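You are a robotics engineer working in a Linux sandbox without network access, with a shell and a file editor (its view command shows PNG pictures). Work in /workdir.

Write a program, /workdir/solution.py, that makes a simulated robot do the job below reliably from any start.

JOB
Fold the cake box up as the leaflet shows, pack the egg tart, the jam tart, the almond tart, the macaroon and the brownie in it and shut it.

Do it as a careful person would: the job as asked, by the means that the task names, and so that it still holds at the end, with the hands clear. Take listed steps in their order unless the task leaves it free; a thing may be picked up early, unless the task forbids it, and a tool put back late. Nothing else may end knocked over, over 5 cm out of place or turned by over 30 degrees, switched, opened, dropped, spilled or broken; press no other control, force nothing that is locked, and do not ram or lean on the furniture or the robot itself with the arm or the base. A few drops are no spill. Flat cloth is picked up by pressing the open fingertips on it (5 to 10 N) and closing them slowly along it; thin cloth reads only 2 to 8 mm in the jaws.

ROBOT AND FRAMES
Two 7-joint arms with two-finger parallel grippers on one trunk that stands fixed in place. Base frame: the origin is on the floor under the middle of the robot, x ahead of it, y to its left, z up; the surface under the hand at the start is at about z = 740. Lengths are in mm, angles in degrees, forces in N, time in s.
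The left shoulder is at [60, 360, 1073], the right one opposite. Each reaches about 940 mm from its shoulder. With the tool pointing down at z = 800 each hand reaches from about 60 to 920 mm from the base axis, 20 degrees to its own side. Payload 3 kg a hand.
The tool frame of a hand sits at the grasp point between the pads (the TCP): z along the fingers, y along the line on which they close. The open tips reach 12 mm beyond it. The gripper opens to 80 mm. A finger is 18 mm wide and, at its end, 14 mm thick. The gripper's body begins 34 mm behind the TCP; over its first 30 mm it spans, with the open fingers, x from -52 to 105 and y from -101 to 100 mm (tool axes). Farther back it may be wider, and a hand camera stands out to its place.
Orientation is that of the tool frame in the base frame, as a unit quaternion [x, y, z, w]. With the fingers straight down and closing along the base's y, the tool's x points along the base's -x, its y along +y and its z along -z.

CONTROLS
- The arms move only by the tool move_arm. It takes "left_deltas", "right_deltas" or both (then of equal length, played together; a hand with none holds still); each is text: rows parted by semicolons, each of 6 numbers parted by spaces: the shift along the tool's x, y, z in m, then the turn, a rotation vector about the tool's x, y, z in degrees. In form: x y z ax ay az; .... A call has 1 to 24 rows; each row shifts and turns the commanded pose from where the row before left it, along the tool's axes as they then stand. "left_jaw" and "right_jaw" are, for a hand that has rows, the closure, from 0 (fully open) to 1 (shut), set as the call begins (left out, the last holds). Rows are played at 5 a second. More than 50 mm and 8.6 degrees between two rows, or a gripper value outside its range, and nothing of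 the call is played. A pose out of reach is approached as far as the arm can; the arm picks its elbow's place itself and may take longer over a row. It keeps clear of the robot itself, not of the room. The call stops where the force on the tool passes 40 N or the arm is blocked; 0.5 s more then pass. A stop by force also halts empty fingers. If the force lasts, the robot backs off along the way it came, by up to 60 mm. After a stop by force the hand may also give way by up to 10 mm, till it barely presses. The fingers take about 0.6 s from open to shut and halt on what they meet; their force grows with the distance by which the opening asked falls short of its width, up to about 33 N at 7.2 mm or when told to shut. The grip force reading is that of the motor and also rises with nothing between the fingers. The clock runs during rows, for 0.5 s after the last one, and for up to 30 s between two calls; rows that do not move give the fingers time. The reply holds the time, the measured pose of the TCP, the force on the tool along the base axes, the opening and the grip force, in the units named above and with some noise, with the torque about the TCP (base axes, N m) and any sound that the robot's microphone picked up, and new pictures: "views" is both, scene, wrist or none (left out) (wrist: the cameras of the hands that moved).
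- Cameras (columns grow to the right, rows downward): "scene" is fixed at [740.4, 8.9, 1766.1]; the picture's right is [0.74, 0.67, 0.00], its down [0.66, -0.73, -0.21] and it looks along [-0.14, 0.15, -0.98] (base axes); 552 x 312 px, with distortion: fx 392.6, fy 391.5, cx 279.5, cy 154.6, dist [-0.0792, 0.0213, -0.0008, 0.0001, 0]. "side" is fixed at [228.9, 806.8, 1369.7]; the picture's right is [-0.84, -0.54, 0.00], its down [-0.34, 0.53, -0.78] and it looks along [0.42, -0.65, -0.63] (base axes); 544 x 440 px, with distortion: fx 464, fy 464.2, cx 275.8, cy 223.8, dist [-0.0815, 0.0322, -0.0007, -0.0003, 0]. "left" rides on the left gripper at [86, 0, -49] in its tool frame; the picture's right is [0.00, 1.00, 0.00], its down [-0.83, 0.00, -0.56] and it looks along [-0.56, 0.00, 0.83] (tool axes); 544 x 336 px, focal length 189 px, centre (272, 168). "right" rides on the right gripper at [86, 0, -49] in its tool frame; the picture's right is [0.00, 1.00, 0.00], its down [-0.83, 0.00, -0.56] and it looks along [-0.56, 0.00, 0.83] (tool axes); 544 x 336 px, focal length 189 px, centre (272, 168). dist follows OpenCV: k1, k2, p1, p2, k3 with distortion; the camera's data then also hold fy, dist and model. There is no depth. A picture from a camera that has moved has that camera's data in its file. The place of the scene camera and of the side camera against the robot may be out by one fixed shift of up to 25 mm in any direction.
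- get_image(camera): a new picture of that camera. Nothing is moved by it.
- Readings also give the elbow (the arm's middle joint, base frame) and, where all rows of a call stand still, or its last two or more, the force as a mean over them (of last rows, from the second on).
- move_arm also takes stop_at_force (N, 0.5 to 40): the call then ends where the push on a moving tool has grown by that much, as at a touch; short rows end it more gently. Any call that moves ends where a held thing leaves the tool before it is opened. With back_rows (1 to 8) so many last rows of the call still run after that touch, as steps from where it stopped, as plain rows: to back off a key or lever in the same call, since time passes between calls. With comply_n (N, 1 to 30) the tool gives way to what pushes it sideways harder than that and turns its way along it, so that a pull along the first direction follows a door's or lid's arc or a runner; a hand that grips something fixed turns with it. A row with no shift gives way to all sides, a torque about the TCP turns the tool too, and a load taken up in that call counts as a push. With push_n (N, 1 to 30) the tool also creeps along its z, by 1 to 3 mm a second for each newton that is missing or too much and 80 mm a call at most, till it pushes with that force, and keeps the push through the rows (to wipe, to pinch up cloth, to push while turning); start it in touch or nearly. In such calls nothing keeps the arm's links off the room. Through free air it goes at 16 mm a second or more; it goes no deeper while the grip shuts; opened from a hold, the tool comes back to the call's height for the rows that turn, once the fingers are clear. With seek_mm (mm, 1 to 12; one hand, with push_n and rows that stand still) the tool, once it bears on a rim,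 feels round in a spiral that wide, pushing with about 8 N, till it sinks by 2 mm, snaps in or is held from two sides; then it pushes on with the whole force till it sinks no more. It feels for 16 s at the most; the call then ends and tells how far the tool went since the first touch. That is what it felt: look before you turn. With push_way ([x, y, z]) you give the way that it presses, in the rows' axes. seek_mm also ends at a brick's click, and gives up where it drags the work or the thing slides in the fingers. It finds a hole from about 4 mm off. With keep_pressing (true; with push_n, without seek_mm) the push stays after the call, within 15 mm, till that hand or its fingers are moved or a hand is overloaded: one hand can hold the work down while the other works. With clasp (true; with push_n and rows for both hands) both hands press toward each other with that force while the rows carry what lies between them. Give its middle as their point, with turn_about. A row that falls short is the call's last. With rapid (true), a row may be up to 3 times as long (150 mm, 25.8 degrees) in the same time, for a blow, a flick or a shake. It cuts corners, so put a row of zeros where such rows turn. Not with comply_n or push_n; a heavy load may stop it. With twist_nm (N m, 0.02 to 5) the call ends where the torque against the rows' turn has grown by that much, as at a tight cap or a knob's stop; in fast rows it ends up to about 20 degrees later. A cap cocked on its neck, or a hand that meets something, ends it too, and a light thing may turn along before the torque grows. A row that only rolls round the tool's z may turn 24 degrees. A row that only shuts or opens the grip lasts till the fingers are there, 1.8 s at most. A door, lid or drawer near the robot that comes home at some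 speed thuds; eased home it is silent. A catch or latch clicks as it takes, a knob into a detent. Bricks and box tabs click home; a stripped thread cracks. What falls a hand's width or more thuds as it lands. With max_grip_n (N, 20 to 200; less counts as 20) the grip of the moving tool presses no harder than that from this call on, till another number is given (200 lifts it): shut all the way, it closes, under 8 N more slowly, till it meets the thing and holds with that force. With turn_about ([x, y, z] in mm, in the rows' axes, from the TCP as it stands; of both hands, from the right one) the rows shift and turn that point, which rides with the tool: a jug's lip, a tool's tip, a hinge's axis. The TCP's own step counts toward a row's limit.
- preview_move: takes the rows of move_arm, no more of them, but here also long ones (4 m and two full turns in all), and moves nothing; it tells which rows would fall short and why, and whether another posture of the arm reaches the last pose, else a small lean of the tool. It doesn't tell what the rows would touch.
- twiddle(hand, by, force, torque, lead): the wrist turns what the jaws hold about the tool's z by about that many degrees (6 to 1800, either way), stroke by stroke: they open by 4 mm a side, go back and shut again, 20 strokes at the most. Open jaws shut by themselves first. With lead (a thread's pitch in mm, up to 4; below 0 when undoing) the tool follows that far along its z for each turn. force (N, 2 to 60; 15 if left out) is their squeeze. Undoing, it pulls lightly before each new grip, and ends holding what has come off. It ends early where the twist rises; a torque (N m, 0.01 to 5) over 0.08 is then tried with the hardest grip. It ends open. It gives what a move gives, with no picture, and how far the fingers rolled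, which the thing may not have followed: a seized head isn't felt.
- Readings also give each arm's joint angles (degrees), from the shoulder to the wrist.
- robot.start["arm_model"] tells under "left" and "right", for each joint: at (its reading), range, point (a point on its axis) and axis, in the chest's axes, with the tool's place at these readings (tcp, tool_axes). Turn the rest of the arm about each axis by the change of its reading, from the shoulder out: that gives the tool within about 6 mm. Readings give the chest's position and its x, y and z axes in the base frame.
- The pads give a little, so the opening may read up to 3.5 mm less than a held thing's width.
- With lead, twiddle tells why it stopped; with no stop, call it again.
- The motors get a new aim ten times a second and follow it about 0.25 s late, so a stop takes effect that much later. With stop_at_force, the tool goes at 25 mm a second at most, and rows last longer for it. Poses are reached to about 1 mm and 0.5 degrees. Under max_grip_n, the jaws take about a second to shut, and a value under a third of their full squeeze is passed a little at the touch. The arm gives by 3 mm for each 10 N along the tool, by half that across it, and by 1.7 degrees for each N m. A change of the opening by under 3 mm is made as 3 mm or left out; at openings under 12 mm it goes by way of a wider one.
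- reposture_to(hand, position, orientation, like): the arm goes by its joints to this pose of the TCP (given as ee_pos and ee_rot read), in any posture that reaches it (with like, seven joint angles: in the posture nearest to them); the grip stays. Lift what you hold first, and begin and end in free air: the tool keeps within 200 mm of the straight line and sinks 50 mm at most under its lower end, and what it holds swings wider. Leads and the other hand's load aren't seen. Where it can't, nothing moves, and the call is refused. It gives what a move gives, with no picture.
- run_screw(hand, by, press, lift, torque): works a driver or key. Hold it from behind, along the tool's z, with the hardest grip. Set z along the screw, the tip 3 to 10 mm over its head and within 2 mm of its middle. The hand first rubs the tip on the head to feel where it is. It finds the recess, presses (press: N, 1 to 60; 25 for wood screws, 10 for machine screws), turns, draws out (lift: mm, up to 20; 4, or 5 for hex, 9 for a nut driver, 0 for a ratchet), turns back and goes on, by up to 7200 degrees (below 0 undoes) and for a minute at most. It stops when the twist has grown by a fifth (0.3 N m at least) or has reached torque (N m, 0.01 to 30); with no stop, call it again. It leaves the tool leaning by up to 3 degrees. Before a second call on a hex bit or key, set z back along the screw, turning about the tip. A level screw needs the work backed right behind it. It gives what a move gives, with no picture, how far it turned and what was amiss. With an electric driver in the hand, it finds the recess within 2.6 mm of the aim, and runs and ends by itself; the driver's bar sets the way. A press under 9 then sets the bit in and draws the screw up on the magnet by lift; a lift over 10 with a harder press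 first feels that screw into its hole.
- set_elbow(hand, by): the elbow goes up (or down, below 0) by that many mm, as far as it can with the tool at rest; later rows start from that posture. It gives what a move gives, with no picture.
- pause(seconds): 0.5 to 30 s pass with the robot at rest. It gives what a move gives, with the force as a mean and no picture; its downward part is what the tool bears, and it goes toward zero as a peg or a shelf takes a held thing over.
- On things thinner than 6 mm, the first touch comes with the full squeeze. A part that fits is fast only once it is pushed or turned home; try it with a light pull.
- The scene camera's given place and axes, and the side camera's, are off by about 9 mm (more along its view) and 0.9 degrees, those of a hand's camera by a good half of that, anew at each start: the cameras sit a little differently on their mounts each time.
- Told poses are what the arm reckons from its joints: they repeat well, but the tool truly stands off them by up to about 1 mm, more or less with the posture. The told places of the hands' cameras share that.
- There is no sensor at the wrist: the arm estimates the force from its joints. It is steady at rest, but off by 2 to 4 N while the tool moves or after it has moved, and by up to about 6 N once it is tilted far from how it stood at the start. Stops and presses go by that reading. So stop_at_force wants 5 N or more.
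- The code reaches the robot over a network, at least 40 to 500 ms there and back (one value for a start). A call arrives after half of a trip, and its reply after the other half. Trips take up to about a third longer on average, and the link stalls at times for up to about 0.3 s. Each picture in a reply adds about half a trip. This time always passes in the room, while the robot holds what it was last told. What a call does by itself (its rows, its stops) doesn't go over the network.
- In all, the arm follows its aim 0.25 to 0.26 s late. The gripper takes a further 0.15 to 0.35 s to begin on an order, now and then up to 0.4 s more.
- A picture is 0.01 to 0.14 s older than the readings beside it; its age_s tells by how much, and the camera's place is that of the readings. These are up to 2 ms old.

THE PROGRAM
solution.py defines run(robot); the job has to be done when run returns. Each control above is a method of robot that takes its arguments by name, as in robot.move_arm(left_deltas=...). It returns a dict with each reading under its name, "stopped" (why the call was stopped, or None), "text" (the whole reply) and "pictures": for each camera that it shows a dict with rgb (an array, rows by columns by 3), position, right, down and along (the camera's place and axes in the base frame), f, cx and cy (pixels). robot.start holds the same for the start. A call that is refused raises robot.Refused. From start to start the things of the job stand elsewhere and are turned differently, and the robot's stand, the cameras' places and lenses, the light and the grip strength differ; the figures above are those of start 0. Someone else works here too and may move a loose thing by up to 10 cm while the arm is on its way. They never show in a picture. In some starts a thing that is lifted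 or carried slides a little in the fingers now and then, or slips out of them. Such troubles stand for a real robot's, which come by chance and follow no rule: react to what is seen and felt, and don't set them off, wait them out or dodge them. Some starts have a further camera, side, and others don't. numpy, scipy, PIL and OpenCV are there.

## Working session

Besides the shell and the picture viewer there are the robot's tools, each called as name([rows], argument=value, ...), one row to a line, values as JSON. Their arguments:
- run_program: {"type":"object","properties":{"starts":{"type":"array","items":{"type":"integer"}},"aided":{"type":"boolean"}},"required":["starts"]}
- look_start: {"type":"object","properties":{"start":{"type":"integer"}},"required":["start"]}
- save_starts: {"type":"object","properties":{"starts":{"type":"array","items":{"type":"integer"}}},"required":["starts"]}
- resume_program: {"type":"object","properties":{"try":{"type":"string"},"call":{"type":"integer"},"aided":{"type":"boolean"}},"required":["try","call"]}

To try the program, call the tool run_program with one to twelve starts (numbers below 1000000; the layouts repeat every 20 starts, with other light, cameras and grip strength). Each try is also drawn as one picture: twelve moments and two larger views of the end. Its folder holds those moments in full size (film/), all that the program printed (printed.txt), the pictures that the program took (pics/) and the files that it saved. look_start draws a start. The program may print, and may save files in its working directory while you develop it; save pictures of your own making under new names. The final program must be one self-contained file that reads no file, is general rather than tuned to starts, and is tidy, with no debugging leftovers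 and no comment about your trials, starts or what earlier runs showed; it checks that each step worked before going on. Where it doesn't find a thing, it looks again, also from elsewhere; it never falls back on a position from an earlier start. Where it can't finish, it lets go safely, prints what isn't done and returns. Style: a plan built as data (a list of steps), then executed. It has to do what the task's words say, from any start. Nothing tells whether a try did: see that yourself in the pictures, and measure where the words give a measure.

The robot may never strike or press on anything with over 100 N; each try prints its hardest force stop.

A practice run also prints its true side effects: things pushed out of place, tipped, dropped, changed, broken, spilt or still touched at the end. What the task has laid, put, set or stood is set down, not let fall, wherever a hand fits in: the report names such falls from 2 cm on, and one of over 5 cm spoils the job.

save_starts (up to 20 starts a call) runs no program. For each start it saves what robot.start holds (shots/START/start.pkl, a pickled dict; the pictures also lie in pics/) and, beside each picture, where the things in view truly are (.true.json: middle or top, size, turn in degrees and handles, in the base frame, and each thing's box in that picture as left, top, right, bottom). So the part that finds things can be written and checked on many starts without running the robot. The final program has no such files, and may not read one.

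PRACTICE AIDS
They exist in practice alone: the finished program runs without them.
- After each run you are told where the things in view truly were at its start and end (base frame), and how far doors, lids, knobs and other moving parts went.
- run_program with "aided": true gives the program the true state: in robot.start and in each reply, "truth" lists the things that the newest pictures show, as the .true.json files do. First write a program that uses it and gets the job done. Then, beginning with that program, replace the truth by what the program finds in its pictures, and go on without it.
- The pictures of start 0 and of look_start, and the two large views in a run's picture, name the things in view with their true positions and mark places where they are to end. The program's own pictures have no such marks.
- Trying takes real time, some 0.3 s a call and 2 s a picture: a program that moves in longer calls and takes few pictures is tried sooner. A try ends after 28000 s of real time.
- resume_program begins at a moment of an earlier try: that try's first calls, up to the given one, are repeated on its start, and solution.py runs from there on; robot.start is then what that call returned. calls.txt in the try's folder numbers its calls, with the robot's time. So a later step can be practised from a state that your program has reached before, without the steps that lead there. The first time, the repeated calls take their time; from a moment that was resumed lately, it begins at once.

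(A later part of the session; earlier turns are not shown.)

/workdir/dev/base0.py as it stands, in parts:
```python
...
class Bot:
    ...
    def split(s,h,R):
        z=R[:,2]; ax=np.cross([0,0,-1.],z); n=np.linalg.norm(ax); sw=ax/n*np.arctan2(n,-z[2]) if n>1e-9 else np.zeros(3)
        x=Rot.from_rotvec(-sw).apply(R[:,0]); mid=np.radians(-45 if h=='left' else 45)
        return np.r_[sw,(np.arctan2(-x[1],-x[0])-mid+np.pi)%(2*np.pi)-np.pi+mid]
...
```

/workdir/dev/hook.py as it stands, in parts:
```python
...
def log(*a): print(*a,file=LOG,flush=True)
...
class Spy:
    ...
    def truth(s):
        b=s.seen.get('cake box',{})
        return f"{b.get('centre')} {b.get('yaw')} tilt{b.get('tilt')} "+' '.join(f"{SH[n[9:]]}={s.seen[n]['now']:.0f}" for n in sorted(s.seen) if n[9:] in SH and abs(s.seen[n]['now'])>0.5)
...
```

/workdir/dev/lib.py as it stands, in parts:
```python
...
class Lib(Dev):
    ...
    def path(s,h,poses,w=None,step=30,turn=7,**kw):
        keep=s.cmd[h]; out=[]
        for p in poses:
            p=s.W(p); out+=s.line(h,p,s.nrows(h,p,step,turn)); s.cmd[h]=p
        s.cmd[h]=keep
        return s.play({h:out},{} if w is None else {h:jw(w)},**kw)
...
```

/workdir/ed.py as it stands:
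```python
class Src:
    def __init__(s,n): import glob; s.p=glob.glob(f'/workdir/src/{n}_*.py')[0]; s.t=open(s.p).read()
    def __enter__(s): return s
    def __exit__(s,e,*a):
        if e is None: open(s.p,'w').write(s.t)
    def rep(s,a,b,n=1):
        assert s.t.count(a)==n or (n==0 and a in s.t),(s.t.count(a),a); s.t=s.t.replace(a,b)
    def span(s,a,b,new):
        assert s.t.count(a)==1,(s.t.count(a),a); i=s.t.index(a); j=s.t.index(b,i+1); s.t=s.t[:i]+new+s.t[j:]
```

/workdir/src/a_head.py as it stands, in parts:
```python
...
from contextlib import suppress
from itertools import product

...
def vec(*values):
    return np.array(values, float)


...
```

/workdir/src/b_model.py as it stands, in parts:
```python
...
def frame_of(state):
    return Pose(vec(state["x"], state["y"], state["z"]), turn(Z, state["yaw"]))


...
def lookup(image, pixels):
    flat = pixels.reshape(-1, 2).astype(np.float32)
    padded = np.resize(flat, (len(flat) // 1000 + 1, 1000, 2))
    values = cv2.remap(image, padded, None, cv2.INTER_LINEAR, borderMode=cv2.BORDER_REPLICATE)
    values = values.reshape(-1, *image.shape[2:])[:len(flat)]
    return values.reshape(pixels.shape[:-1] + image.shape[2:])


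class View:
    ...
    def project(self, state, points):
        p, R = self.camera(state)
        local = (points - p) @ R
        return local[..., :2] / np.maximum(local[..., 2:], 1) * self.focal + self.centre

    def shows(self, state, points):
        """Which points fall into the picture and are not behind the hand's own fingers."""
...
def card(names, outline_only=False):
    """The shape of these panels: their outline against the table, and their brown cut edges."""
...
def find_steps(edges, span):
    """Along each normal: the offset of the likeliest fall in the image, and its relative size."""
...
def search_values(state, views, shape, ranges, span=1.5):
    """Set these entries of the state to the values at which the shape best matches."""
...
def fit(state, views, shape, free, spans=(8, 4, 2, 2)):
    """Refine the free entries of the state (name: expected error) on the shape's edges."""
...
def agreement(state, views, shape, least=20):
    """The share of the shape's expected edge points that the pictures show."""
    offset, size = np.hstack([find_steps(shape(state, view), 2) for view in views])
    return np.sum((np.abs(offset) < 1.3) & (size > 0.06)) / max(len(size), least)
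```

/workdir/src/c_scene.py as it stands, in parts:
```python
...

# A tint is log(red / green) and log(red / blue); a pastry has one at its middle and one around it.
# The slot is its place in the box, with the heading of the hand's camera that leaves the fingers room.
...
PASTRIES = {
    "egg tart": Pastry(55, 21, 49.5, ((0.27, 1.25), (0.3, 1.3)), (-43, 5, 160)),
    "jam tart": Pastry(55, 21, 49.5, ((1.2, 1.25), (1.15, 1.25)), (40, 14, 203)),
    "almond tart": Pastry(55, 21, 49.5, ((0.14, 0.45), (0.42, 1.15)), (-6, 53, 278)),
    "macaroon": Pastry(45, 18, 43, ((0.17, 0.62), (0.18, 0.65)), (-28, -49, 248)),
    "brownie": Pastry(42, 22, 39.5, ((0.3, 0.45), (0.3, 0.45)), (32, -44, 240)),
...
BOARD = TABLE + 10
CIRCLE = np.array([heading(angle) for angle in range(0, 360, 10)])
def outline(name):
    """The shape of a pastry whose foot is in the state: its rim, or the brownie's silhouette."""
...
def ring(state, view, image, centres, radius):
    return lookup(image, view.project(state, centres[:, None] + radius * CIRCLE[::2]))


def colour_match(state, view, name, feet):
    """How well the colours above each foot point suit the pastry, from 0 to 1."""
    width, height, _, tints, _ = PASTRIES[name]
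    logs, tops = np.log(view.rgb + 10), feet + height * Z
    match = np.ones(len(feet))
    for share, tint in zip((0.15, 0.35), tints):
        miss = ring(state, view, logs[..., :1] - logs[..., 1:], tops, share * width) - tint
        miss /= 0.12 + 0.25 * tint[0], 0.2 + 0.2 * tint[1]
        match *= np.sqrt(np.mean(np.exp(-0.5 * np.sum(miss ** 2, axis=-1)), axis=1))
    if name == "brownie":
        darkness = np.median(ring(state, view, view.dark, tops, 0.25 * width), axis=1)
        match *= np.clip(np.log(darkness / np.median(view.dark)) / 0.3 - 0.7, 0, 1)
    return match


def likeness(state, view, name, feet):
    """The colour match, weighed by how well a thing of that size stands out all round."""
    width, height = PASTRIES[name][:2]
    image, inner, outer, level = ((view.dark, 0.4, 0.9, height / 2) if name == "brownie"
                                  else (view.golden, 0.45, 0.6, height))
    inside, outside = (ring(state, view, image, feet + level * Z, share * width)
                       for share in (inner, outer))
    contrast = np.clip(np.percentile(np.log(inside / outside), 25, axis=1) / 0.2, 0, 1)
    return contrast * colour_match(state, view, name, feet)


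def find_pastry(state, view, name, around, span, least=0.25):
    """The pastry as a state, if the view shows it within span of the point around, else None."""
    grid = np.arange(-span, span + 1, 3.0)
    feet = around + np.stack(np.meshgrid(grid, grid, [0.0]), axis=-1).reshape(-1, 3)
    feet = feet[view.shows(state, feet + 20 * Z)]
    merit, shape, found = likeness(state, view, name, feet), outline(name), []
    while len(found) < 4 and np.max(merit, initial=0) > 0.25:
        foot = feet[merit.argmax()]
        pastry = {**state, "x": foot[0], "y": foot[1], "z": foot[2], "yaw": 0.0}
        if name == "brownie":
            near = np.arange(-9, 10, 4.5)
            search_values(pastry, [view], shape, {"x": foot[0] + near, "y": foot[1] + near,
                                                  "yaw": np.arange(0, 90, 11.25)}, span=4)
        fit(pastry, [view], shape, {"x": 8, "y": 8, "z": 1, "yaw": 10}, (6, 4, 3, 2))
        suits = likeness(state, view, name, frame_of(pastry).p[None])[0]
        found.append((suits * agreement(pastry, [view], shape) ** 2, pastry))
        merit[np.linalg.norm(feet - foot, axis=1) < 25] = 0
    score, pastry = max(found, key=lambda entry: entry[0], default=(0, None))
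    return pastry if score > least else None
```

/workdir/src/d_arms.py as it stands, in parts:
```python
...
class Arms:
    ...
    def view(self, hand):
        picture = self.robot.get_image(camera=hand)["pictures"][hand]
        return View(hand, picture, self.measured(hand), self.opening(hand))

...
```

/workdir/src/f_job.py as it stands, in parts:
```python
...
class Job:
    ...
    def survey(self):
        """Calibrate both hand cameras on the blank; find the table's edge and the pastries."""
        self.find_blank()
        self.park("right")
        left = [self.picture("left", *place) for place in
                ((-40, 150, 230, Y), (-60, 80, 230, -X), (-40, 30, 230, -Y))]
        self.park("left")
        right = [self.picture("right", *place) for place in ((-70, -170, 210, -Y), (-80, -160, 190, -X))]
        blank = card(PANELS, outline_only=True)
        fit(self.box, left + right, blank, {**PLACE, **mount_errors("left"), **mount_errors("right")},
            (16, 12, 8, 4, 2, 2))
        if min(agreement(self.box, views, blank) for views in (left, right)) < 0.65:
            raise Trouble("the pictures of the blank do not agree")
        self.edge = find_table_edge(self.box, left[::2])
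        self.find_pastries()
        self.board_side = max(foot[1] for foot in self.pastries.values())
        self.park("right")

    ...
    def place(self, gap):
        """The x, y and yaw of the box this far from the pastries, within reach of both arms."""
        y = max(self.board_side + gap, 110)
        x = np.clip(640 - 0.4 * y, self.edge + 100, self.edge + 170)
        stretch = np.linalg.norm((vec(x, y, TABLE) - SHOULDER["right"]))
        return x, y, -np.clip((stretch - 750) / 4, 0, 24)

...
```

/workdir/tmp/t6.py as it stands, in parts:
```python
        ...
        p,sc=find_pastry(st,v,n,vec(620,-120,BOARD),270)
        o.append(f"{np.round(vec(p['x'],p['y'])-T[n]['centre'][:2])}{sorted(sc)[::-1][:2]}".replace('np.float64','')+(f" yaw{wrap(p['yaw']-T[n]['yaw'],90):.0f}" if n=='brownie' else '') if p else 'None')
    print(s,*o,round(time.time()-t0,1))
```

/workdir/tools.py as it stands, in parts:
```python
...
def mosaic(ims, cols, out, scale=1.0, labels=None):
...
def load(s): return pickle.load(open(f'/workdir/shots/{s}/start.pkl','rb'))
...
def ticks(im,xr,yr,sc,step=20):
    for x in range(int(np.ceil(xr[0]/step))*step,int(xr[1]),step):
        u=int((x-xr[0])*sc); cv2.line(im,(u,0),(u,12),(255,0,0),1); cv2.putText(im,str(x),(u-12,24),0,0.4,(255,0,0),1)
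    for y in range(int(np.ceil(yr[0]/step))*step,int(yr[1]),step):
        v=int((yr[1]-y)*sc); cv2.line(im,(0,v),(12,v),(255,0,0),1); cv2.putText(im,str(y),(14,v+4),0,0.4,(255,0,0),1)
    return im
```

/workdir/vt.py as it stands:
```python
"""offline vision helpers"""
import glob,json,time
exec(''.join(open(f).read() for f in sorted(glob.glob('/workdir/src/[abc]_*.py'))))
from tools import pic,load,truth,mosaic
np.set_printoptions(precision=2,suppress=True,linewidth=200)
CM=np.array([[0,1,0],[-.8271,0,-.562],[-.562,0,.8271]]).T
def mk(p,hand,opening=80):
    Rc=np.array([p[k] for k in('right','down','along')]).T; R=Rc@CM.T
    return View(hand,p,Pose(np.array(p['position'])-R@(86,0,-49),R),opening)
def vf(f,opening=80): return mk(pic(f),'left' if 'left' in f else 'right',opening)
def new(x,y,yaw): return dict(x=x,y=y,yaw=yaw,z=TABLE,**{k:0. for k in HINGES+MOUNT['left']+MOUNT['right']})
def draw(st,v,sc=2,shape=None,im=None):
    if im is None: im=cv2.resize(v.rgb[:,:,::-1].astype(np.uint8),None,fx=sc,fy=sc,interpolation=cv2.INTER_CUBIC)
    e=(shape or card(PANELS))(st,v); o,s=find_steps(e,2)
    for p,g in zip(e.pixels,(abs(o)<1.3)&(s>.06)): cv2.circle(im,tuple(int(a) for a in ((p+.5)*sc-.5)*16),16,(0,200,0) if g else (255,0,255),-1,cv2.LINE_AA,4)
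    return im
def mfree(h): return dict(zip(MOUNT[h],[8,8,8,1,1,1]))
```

```bash
cd /workdir && cat > tmp/b1.py <<'EOF'
import sys,re,os; sys.path.insert(0,'/workdir')
exec(open('/workdir/vt.py').read())
def cases():
    for s in sorted(map(int,os.listdir('/workdir/shots'))):
        yield s,f'/workdir/shots/{s}/pics/000_right.png'
    for d in ('046_start3','049_start10','049_start11','049_start12','053_start3','053_start10','053_start12'):
        s=int(d.split('start')[1])
        for f in [f for f in sorted(glob.glob(f'/workdir/runs/{d}/pics/*right.png')) if '/000' not in f][2:6]:
            if int(os.path.basename(f)[:3])<35: yield s,f
def tr(s):
    T={}
    for k in (s%20,s%20+20):
        if os.path.exists(f'/workdir/shots/{k}'): T.update(truth(k))
    return T
if __name__=='__main__':
  for s,f in cases():
    T=tr(s); v=vf(f); st=new(0,0,0)
    c=np.array(T['brownie']['centre'],float); c[2]=BOARD
    if not v.shows(st,(c+20*Z)[None])[0]: continue
    p={**st,'x':c[0],'y':c[1],'z':BOARD,'yaw':T['brownie']['yaw']}
    near=np.arange(-15,16,3.); search_values(p,[v],outline('brownie'),{'x':c[0]+near,'y':c[1]+near},span=3)
    fit(p,[v],outline('brownie'),{"x":8,"y":8,"z":1,"yaw":10},(4,3,2)); ft=frame_of(p).p[None]
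    logs=np.log(v.rgb+10); tint=np.median(ring(st,v,logs[...,:1]-logs[...,1:],ft+22*Z,10),axis=1)[0]
    dk=np.log(np.median(ring(st,v,v.dark,ft+22*Z,10.5))/np.median(v.dark))
    ins,out=(ring(st,v,v.dark,ft+11*Z,k*42) for k in(.4,.9))
    r=find_pastry(st,v,'brownie',vec(v.tool.p[0]+90,v.tool.p[1],BOARD),220,0.4)
    print(s,f[9:14],f[-13:-10],'tint',tint,f'dark {dk:.2f} contr {np.percentile(np.log(ins/out),25):.2f} cm {colour_match(st,v,"brownie",ft)[0]:.2f} agr {agreement(p,[v],outline("brownie")):.2f}',r and np.round(frame_of(r).p[:2]-c[:2]))
EOF
python tmp/b1.py
```

```text
0 shots 000 tint [0.32 0.54] dark 0.69 contr 0.30 cm 0.93 agr 1.00 [-4. -6.]
1 shots 000 tint [0.32 0.49] dark 0.68 contr 0.23 cm 0.98 agr 0.69 [2. 5.]
2 shots 000 tint [0.32 0.51] dark 0.65 contr 0.26 cm 0.96 agr 1.00 [-1.  3.]
3 shots 000 tint [0.31 0.5 ] dark 0.59 contr 0.25 cm 0.99 agr 1.00 [ 2. -2.]
4 shots 000 tint [0.29 0.48] dark 0.62 contr 0.25 cm 0.98 agr 1.00 [-2.  1.]
5 shots 000 tint [0.26 0.45] dark 0.69 contr 0.28 cm 0.97 agr 0.97 [-3. -1.]
6 shots 000 tint [0.27 0.45] dark 0.65 contr 0.29 cm 0.98 agr 1.00 [ 0. -3.]
7 shots 000 tint [0.28 0.44] dark 0.34 contr 0.22 cm 0.43 agr 1.00 None
8 shots 000 tint [0.33 0.54] dark 0.66 contr 0.15 cm 0.94 agr 0.69 [-134.   64.]
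9 shots 000 tint [0.28 0.43] dark 0.69 contr 0.31 cm 0.98 agr 0.75 [-2. -6.]
10 shots 000 tint [0.29 0.5 ] dark 0.57 contr 0.07 cm 0.80 agr 0.75 None
11 shots 000 tint [0.27 0.44] dark 0.59 contr 0.29 cm 0.98 agr 0.94 [ 0. -3.]
13 shots 000 tint [0.28 0.46] dark 0.69 contr 0.30 cm 0.99 agr 1.00 [1. 8.]
14 shots 000 tint [0.35 0.58] dark 0.66 contr 0.18 cm 0.87 agr 0.89 [0. 2.]
15 shots 000 tint [0.32 0.55] dark 0.68 contr 0.24 cm 0.92 agr 1.00 [15. 12.]
16 shots 000 tint [0.32 0.52] dark 0.68 contr 0.30 cm 0.94 agr 1.00 [-4.  2.]
17 shots 000 tint [0.25 0.43] dark 0.74 contr 0.29 cm 0.97 agr 0.86 [2. 1.]
18 shots 000 tint [0.33 0.51] dark 0.61 contr 0.31 cm 0.97 agr 1.00 [7. 2.]
19 shots 000 tint [0.33 0.58] dark 0.62 contr 0.24 cm 0.89 agr 1.00 [-0.  7.]
20 shots 000 tint [0.31 0.55] dark 0.76 contr 0.20 cm 0.93 agr 1.00 [ 2. -1.]
21 shots 000 tint [0.33 0.47] dark 0.67 contr 0.29 cm 0.98 agr 0.77 [-4. -5.]
22 shots 000 tint [0.27 0.42] dark 0.64 contr 0.22 cm 0.97 agr 0.94 [2. 3.]
23 shots 000 tint [0.26 0.43] dark 0.65 contr 0.23 cm 0.98 agr 1.00 [-1.  3.]
24 shots 000 tint [0.28 0.48] dark 0.48 contr 0.18 cm 0.89 agr 1.00 [-4. -3.]
25 shots 000 tint [0.33 0.53] dark 0.66 contr 0.24 cm 0.93 agr 1.00 [-0.  1.]
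26 shots 000 tint [0.29 0.42] dark 0.71 contr 0.23 cm 0.98 agr 1.00 [ 2. -5.]
27 shots 000 tint [0.3  0.49] dark 0.62 contr 0.27 cm 0.97 agr 1.00 [-7.  0.]
28 shots 000 tint [0.31 0.46] dark 0.60 contr 0.35 cm 0.98 agr 1.00 [-20.   2.]
29 shots 000 tint [0.31 0.52] dark 0.52 contr 0.27 cm 0.93 agr 1.00 [-6. -2.]
30 shots 000 tint [0.22 0.33] dark 0.44 contr 0.27 cm 0.66 agr 1.00 None
31 shots 000 tint [0.32 0.53] dark 0.75 contr 0.25 cm 0.92 agr 1.00 [-9.  1.]
33 shots 000 tint [0.25 0.42] dark 0.56 contr 0.27 cm 0.95 agr 1.00 [-6. -1.]
34 shots 000 tint [0.26 0.41] dark 0.66 contr 0.19 cm 0.96 agr 0.83 [6. 6.]
35 shots 000 tint [0.29 0.44] dark 0.81 contr 0.29 cm 0.96 agr 0.86 [-0. -1.]
36 shots 000 tint [0.35 0.59] dark 0.60 contr 0.28 cm 0.84 agr 1.00 [-6.  0.]
38 shots 000 tint [0.27 0.45] dark 0.50 contr 0.18 cm 0.95 agr 1.00 [-0.  0.]
39 shots 000 tint [0.33 0.53] dark 0.59 contr 0.25 cm 0.94 agr 1.00 [ 6. -3.]
40 shots 000 tint [0.31 0.5 ] dark 0.55 contr 0.20 cm 0.98 agr 1.00 [4. 2.]
3 runs/ 020 tint [0.28 0.44] dark 0.59 contr 0.38 cm 0.99 agr 1.00 [ 7. -5.]
10 runs/ 020 tint [0.33 0.54] dark 0.53 contr 0.35 cm 0.92 agr 1.00 [4. 3.]
12 runs/ 020 tint [0.19 0.26] dark 0.61 contr 0.19 cm 0.68 agr 1.00 [ 4. -6.]
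12 runs/ 025 tint [0.19 0.25] dark 0.46 contr 0.26 cm 0.56 agr 1.00 None
12 runs/ 028 tint [0.2  0.29] dark 0.62 contr 0.26 cm 0.74 agr 0.79 [ 5. -9.]
3 runs/ 020 tint [0.28 0.44] dark 0.59 contr 0.36 cm 0.99 agr 1.00 [ 6. -5.]
10 runs/ 020 tint [0.33 0.54] dark 0.54 contr 0.37 cm 0.92 agr 1.00 [2. 3.]
12 runs/ 020 tint [0.2  0.26] dark 0.61 contr 0.22 cm 0.68 agr 1.00 [ 3. -7.]
12 runs/ 025 tint [0.19 0.26] dark 0.46 contr 0.25 cm 0.58 agr 1.00 None
12 runs/ 027 tint [0.21 0.3 ] dark 0.62 contr 0.28 cm 0.74 agr 0.78 [ 5. -9.]
```

```bash
cd /workdir && python - <<'EOF'
from ed import Src
with Src('c') as s:
    s.rep('((0.3, 0.45), (0.3, 0.45))','((0.27, 0.42), (0.27, 0.42))')
    s.rep('/ 0.3 - 0.7, 0, 1)','/ 0.3 - 0.4, 0, 1)')
EOF
cat > tmp/b2.py <<'EOF'
exec(open('/workdir/tmp/b1.py').read().split("if __name__")[0])
from multiprocessing import Pool
def cands(state,view,name,around,span):
    grid = np.arange(-span, span + 1, 3.0)
    feet = around + np.stack(np.meshgrid(grid, grid, [0.0]), axis=-1).reshape(-1, 3)
    feet = feet[view.shows(state, feet + 20 * Z)]
    merit, shape, found = likeness(state, view, name, feet), outline(name), []
    while len(found) < 4 and np.max(merit, initial=0) > 0.25:
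        foot = feet[merit.argmax()]
        pastry = {**state, "x": foot[0], "y": foot[1], "z": foot[2], "yaw": 0.0}
        if name == "brownie":
            near = np.arange(-9, 10, 4.5)
            search_values(pastry, [view], shape, {"x": foot[0] + near, "y": foot[1] + near,"yaw": np.arange(0, 90, 11.25)}, span=4)
        fit(pastry, [view], shape, {"x": 8, "y": 8, "z": 1, "yaw": 10}, (6, 4, 3, 2))
        suits = likeness(state, view, name, frame_of(pastry).p[None])[0]
        found.append((suits * agreement(pastry, [view], shape) ** 2, frame_of(pastry).p))
        merit[np.linalg.norm(feet - foot, axis=1) < 25] = 0
    return found
def one(a):
    s,f=a; T=tr(s); v=vf(f); st=new(0,0,0); out=[]
    for name in PASTRIES:
        c=np.array(T[name]['centre'],float); c[2]=BOARD
        vis=v.shows(st,c+20*Z+35*CIRCLE).all()
        F=cands(st,v,name,vec(v.tool.p[0]+90,v.tool.p[1],BOARD),220)
        t=max([x for x,p in F if np.linalg.norm(p-c)<30],default=0); b=max([(x,tuple(np.round(p-c)[:2])) for x,p in F if np.linalg.norm(p-c)>=30],default=(0,()))
        out.append((name,s,f,vis,t,*b))
    return out
with Pool(8) as P: R=sum(P.map(one,list(cases())),[])
for name in PASTRIES:
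    r=[x for x in R if x[0]==name]
    print(name,'true low',[(x[1],x[2][9]+x[2][-13:-10],round(x[4],2)) for x in sorted([x for x in r if x[3]],key=lambda x:x[4])[:5]])
    print('   false high',[(x[1],x[2][9]+x[2][-13:-10],round(x[5],2),tuple(map(int,x[6]))) for x in sorted(r,key=lambda x:-x[5])[:4]])
EOF
nproc; time python tmp/b2.py | sed 's/np.float64//g'
```

```text
2
egg tart true low [(0, 's000', 0), (15, 's000', 0), (19, 's000', 0), (12, 'r022', (0.33)), (12, 'r023', (0.34))]
   false high [(14, 's000', (0.36), (-86, -7)), (25, 's000', (0.33), (85, 1)), (10, 'r020', (0.31), (88, 1)), (36, 's000', (0.3), (81, -2))]
jam tart true low [(18, 's000', 0), (34, 's000', (0.3)), (15, 's000', (0.47)), (30, 's000', (0.48)), (0, 's000', (0.53))]
   false high [(0, 's000', 0, ()), (1, 's000', 0, ()), (2, 's000', 0, ()), (3, 's000', 0, ())]
almond tart true low [(0, 's000', 0), (3, 's000', 0), (13, 's000', 0), (15, 's000', 0), (19, 's000', 0)]
   false high [(12, 'r023', (0.47), (88, -3)), (12, 'r022', (0.46), (88, -3)), (12, 'r020', (0.23), (86, -3)), (33, 's000', (0.2), (-92, 3))]
macaroon true low [(18, 's000', 0), (12, 'r025', (0.58)), (12, 'r027', (0.58)), (12, 'r028', (0.59)), (12, 'r025', (0.59))]
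   false high [(12, 'r025', (0.32), (87, -88)), (12, 'r025', (0.29), (86, -88)), (12, 'r020', (0.23), (86, -87)), (12, 'r020', (0.19), (87, -87))]
brownie true low [(30, 's000', 0), (12, 'r025', (0.35)), (8, 's000', (0.39)), (12, 'r025', (0.39)), (1, 's000', (0.49))]
   false high [(10, 'r020', (0.44), (-116, 73)), (8, 's000', (0.41), (-134, 64)), (5, 's000', (0.4), (-122, 53)), (9, 's000', (0.37), (-125, 42))]
real	0m27.102s
user	0m48.454s
sys	0m4.363s
```

```bash
cd /workdir && cat > tmp/f1.py <<'EOF'
import sys,pickle; sys.path.insert(0,'/workdir')
exec(open('/workdir/vt.py').read())
FRONT = ["front wall", "wall top", "inner wall"]
def st(d,k): return pickle.loads(pickle.load(open(f'/workdir/runs/{d}/states.pkl','rb'))[k][1])['box']
ims=[]
for d,n,k,xy,tru in (('053_start3',-2,11,None,(50,53,16)),('053_start3',-1,11,(562.1,108.3,-.2),(90,81,99)),('053_start10',-1,11,None,(50,53,14))):
    f=sorted(glob.glob(f'/workdir/runs/{d}/pics/*left.png'))[n]; b=st(d,k); v=vf(f,40 if tru[0]<80 else 0)
    if xy: b.update(x=xy[0],y=xy[1],yaw=xy[2])
    b.update(zip(FRONT,tru)); ims.append(draw(b,v,2)[60:560,60:700])
    for h in ((50,53,15),(90,81,99),(6,52,58),(54,52,21),(0,0,0)):
        t={**b,**dict(zip(FRONT,h))}; o,s=find_steps(card(FRONT)(t,v),2); o2,s2=find_steps(card(FRONT,True)(t,v),2)
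        print(d,n,h,len(s),round(agreement(t,[v],card(FRONT)),2),round(float(np.sum(np.minimum(s,.4)*np.exp(-(o/3)**2)-.08)),1),'outline',len(s2),round(agreement(t,[v],card(FRONT,True)),2),np.median(s2).round(2))
mosaic(ims,2,'/workdir/tmp/a.png')
EOF
python tmp/f1.py
```

```text
053_start3 -2 (50, 53, 15) 39 0.21 2.6 outline 39 0.21 0.34
053_start3 -2 (90, 81, 99) 42 0.31 1.8 outline 42 0.31 0.03
053_start3 -2 (6, 52, 58) 55 0.44 6.9 outline 55 0.44 0.26
053_start3 -2 (54, 52, 21) 60 0.0 -3.9 outline 40 0.0 0.0
053_start3 -2 (0, 0, 0) 64 0.2 -2.0 outline 64 0.2 0.01
053_start3 -1 (50, 53, 15) 60 0.03 -4.2 outline 60 0.03 0.0
053_start3 -1 (90, 81, 99) 42 0.52 3.5 outline 42 0.52 0.2
053_start3 -1 (6, 52, 58) 64 0.14 -3.9 outline 64 0.14 0.0
053_start3 -1 (54, 52, 21) 70 0.71 8.0 outline 47 0.68 0.23
053_start3 -1 (0, 0, 0) 64 0.03 -3.9 outline 64 0.03 0.0
053_start10 -1 (50, 53, 15) 37 0.46 5.4 outline 28 0.29 0.19
053_start10 -1 (90, 81, 99) 46 0.41 4.4 outline 46 0.41 0.1
053_start10 -1 (6, 52, 58) 52 0.35 4.0 outline 52 0.35 0.1
053_start10 -1 (54, 52, 21) 35 0.43 -0.5 outline 11 0.45 0.13
053_start10 -1 (0, 0, 0) 65 0.08 -3.1 outline 65 0.08 0.01
```

View /workdir/tmp/a.png

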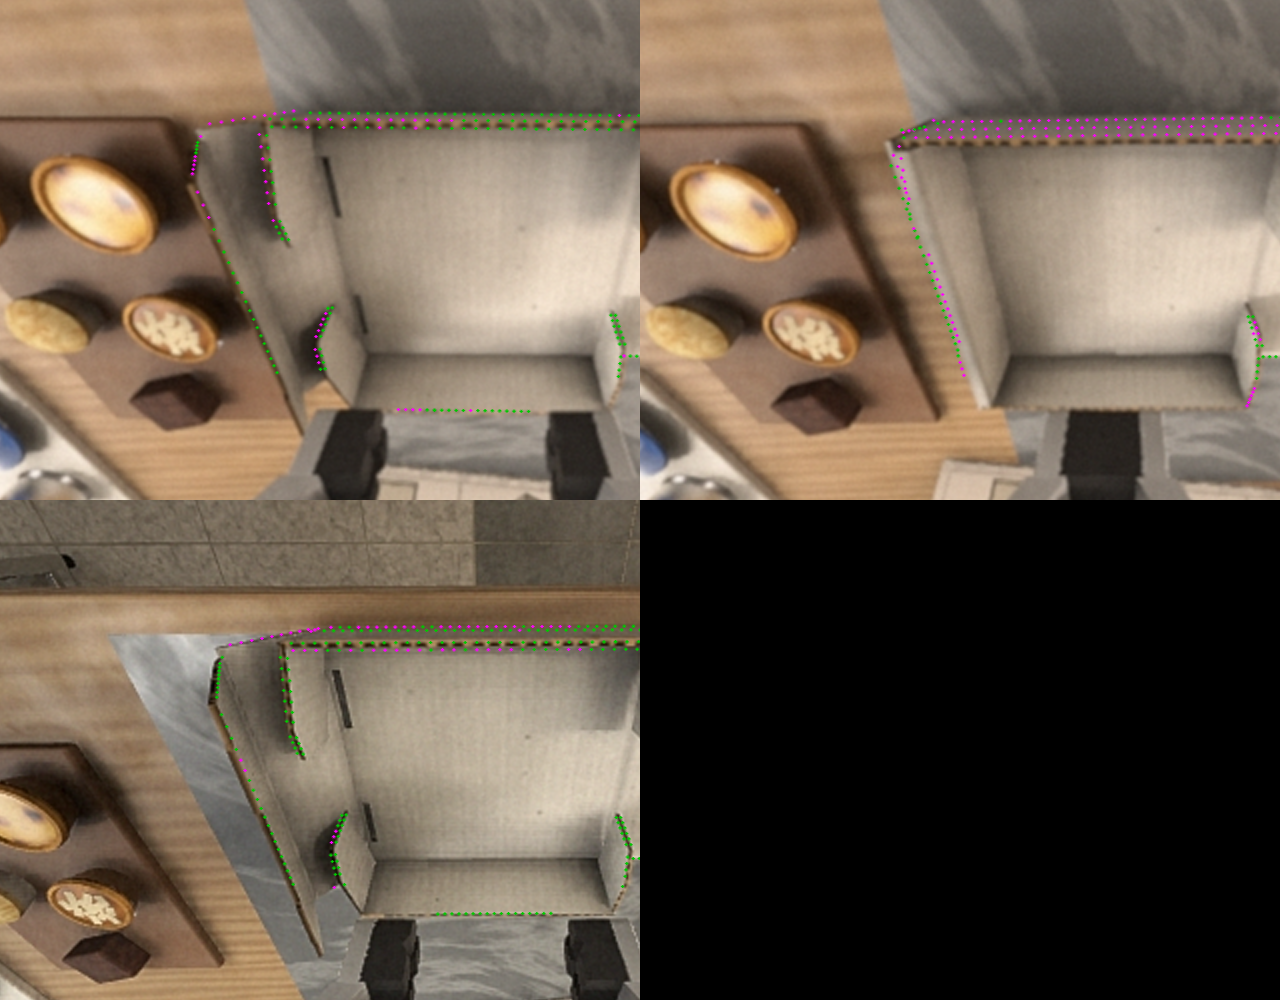

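```bash
cd /workdir && cat > tmp/f2.py <<'EOF'
exec(open('/workdir/tmp/f1.py').read().split("ims=[]")[0])
ims=[]
for d,n,k,xy in (('053_start3',-2,11,(562,111,0)),('053_start3',-1,11,(562.1,108.3,-.2)),('053_start10',-1,11,None),('053_start10',-2,10,None)):
    f=sorted(glob.glob(f'/workdir/runs/{d}/pics/*left.png'))[n]; b=st(d,k); v=vf(f,40)
    if xy: b.update(x=xy[0],y=xy[1],yaw=xy[2])
    p,R=frame_of(b); xs=np.arange(-90,90,.25); ys=np.arange(-60,-105,-.25)
    G=np.stack(np.meshgrid(xs,ys,[3.0]),-1)[:,:,0]; im=lookup(v.rgb,v.project(b,p+G@R.T))[:,:,::-1].astype(np.uint8).copy()
    from tools import ticks
    ims.append(ticks(im,(-90,90),(-105,-60),4,10))
    for x in(-42,42):
        G=np.stack(np.meshgrid(x+np.arange(-10,11,2.),np.arange(-92,-69,1.),[3.0]),-1)[:,:,0]; pr=lookup(v.pale,v.project(b,p+G@R.T)).mean(1); print(d,n,x,np.round(pr/pr[-4:].mean()*100).astype(int))
mosaic(ims,1,'/workdir/tmp/a.png')
EOF
python tmp/f2.py
```

```text
053_start3 -2 -42 [ 88  85  81  79  75  66  53  45  49  64  81  92  95  95  95  95  97  98  99  99  99 100 101]
053_start3 -2 42 [ 88  81  75  69  63  55  50  51  60  72  83  88  90  91  92  94  96  98  99  99 100 100 101]
053_start3 -1 -42 [117 116 115 113 111 109 107 104 103 102 100  95  91  90  91  91  92  94  97  99 100 100 101]
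053_start3 -1 42 [130 129 126 124 122 119 116 114 112 108 102  95  90  88  88  88  89  92  95  98 100 101 102]
053_start10 -1 -42 [ 93  85  76  78  76  50  41  42  42  63  95  96  92  91  92  95  98  99  99  99  99 100 101]
053_start10 -1 42 [ 83  79  73  72  70  51  37  37  41  56  82  90  88  87  88  92  95  97  99 100 100 100 100]
053_start10 -2 -42 [ 99 100 102 106 108  70  42  40  39  57  93 100  98  97  96  96  97  99 100 100 100 100 100]
053_start10 -2 42 [109 110 111 113 105  72  48  46  47  61  85  93  91  90  92  95  98  99 100 100 100 100 100]
```

View /workdir/tmp/a.png

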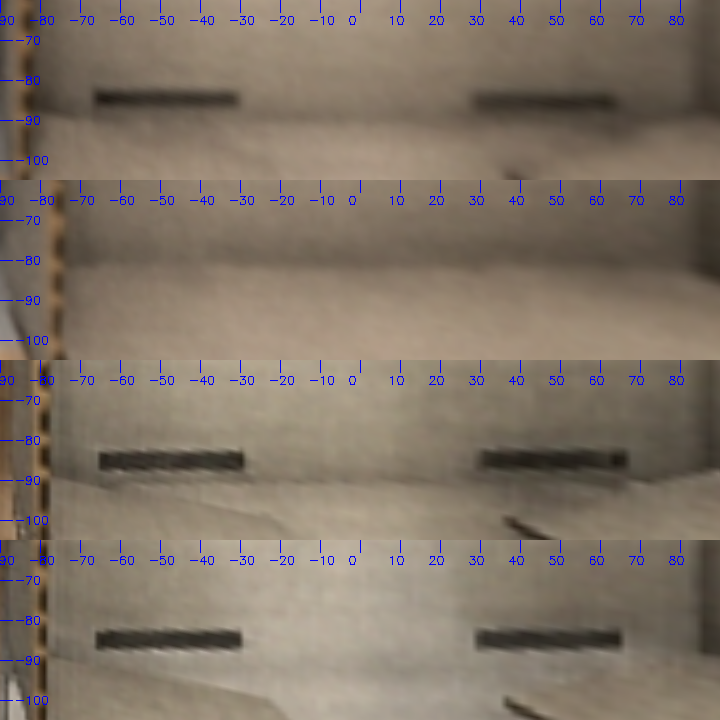

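```bash
cd /workdir
python - <<'EOF'
from ed import Src
with Src('c') as s:
    s.rep("the table's edge and the pastries","the table's edge, the slots and the pastries")
    s.rep('''# A tint is log''','''def slots_open(state, view):
    """Whether the view shows the base's two slots as dark bars, with no tabs in them."""
    p, R = frame_of(state)
    grid = np.stack(np.meshgrid(np.arange(36, 61, 3.0), np.arange(-90, -69, 1.0), [3.0]), axis=-1)
    profiles = [lookup(view.pale, view.project(state, p + grid * (side, 1, 1) @ R.T)).mean(axis=(1, 2))
                for side in (-1, 1)]
    return any(profile[:10].min() < 0.7 * profile[-4:].mean() for profile in profiles)


# A tint is log''')
    s.span('def colour_match(','def likeness(','''def colour_match(state, view, name, feet):
    """How well the colours above each foot point suit the pastry, from 0 to 1.

    Glare can make one tart look like another, so the other tarts' colours count by half.
    """
    width, height = PASTRIES[name][:2]
    logs, tops = np.log(view.rgb + 10), feet + height * Z
    rings = [ring(state, view, logs[..., :1] - logs[..., 1:], tops, share * width)
             for share in (0.15, 0.35)]

    def suits(tints):
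        misses = [(seen - tint) / (0.12 + 0.25 * tint[0], 0.2 + 0.2 * tint[1])
                  for seen, tint in zip(rings, tints)]
        return np.sqrt(np.exp(-0.5 * np.sum(np.square(misses), axis=-1)).mean(axis=-1).prod(axis=0))
    match = np.max([suits(each.tints) * (1 if other == name else 0.5)
                    for other, each in PASTRIES.items() if each.width == width], axis=0)
    if name == "brownie":
        darkness = np.median(ring(state, view, view.dark, tops, 0.25 * width), axis=1)
        match *= np.clip(np.log(darkness / np.median(view.dark)) / 0.3 - 0.4, 0, 1)
    return match


''')
    i=s.t.index('def find_pastry(')
    s.t=s.t[:i]+'''def candidates(state, view, name, around, span):
    """The likeliest places of the pastry within span of the point around, as scores and states."""
    grid = np.arange(-span, span + 1, 3.0)
    feet = around + np.stack(np.meshgrid(grid, grid, [0.0]), axis=-1).reshape(-1, 3)
    feet = feet[view.shows(state, feet + 20 * Z)]
    merit, shape, found = likeness(state, view, name, feet), outline(name), []
    while len(found) < 4 and np.max(merit, initial=0) > 0.2:
        foot = feet[merit.argmax()]
        pastry = {**state, "x": foot[0], "y": foot[1], "z": foot[2], "yaw": 0.0}
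        if name == "brownie":
            near = np.arange(-9, 10, 4.5)
            search_values(pastry, [view], shape, {"x": foot[0] + near, "y": foot[1] + near,
                                                  "yaw": np.arange(0, 90, 11.25)}, span=4)
        fit(pastry, [view], shape, {"x": 8, "y": 8, "z": 1, "yaw": 10}, (6, 4, 3, 2))
        suits = likeness(state, view, name, frame_of(pastry).p[None])[0]
        found.append((suits * agreement(pastry, [view], shape) ** 2, pastry))
        merit[np.linalg.norm(feet - foot, axis=1) < 25] = 0
    return found


def find_pastries(state, view, names, around, span, least=0.2):
    """Those of the named pastries that the view shows, as states; no two share a place."""
    options = [[(least, None), *candidates(state, view, name, around, span)] for name in names]
    for choice in sorted(product(*options), key=lambda each: -np.prod([score for score, _ in each])):
        found = {name: pastry for name, (_, pastry) in zip(names, choice) if pastry}
        if all(np.hypot(a["x"] - b["x"], a["y"] - b["y"]) > 38 for a, b in combinations(found.values(), 2)):
            return found
'''
with Src('a') as s: s.rep('import product','import combinations, product')
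EOF
cat > tmp/b2.py <<'EOF'
exec(open('/workdir/tmp/b1.py').read().split("if __name__")[0])
from multiprocessing import Pool
def one(a):
    s,f=a; T=tr(s); v=vf(f); st=new(0,0,0); t=time.process_time()
    F=find_pastries(st,v,list(PASTRIES),vec(v.tool.p[0]+90,v.tool.p[1],BOARD),220); out=[]
    for name in PASTRIES:
        c=np.array(T[name]['centre'],float); c[2]=BOARD
        vis=v.shows(st,c+20*Z+35*CIRCLE).all()
        if name not in F:
            if vis: out.append(f'miss {name}')
        elif np.linalg.norm(frame_of(F[name]).p-c)>30: out.append(f'FALSE {name} vis{vis} {np.round(frame_of(F[name]).p-c)[:2]}')
    return s,f[9]+f[-13:-10],len(F),round(time.process_time()-t,1),out
with Pool(2) as P:
    for r in P.map(one,list(cases())):
        if r[-1] or r[1][0]=='r': print(*r)
EOF
time python tmp/b2.py
```

```text
0 s000 3 1.3 ['miss egg tart', 'miss almond tart']
3 s000 3 1.3 ['miss almond tart']
8 s000 5 1.4 ['FALSE brownie visTrue [-134.   64.]']
13 s000 3 1.3 ['miss almond tart']
15 s000 3 1.5 ['miss egg tart', 'miss almond tart']
18 s000 3 1.3 ['miss jam tart', 'miss macaroon']
19 s000 3 1.4 ['miss egg tart', 'miss almond tart']
30 s000 4 1.4 ['miss almond tart', 'FALSE brownie visTrue [-111.   65.]']
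40 s000 3 1.3 ['miss almond tart']
3 r020 5 1.4 []
10 r020 5 1.3 []
12 r020 5 1.3 []
12 r023 4 1.3 ['miss egg tart', 'FALSE almond tart visFalse [88. -3.]', 'FALSE brownie visFalse [86. -5.]']
12 r025 5 1.3 []
12 r028 5 1.3 []
3 r020 5 1.3 []
10 r020 5 1.3 []
12 r020 5 1.3 []
12 r022 4 1.3 ['miss egg tart', 'FALSE almond tart visTrue [88. -3.]', 'FALSE brownie visFalse [84. -6.]']
12 r025 5 1.3 []
12 r027 5 1.3 []
real	0m39.317s
user	1m6.971s
sys	0m5.515s
```

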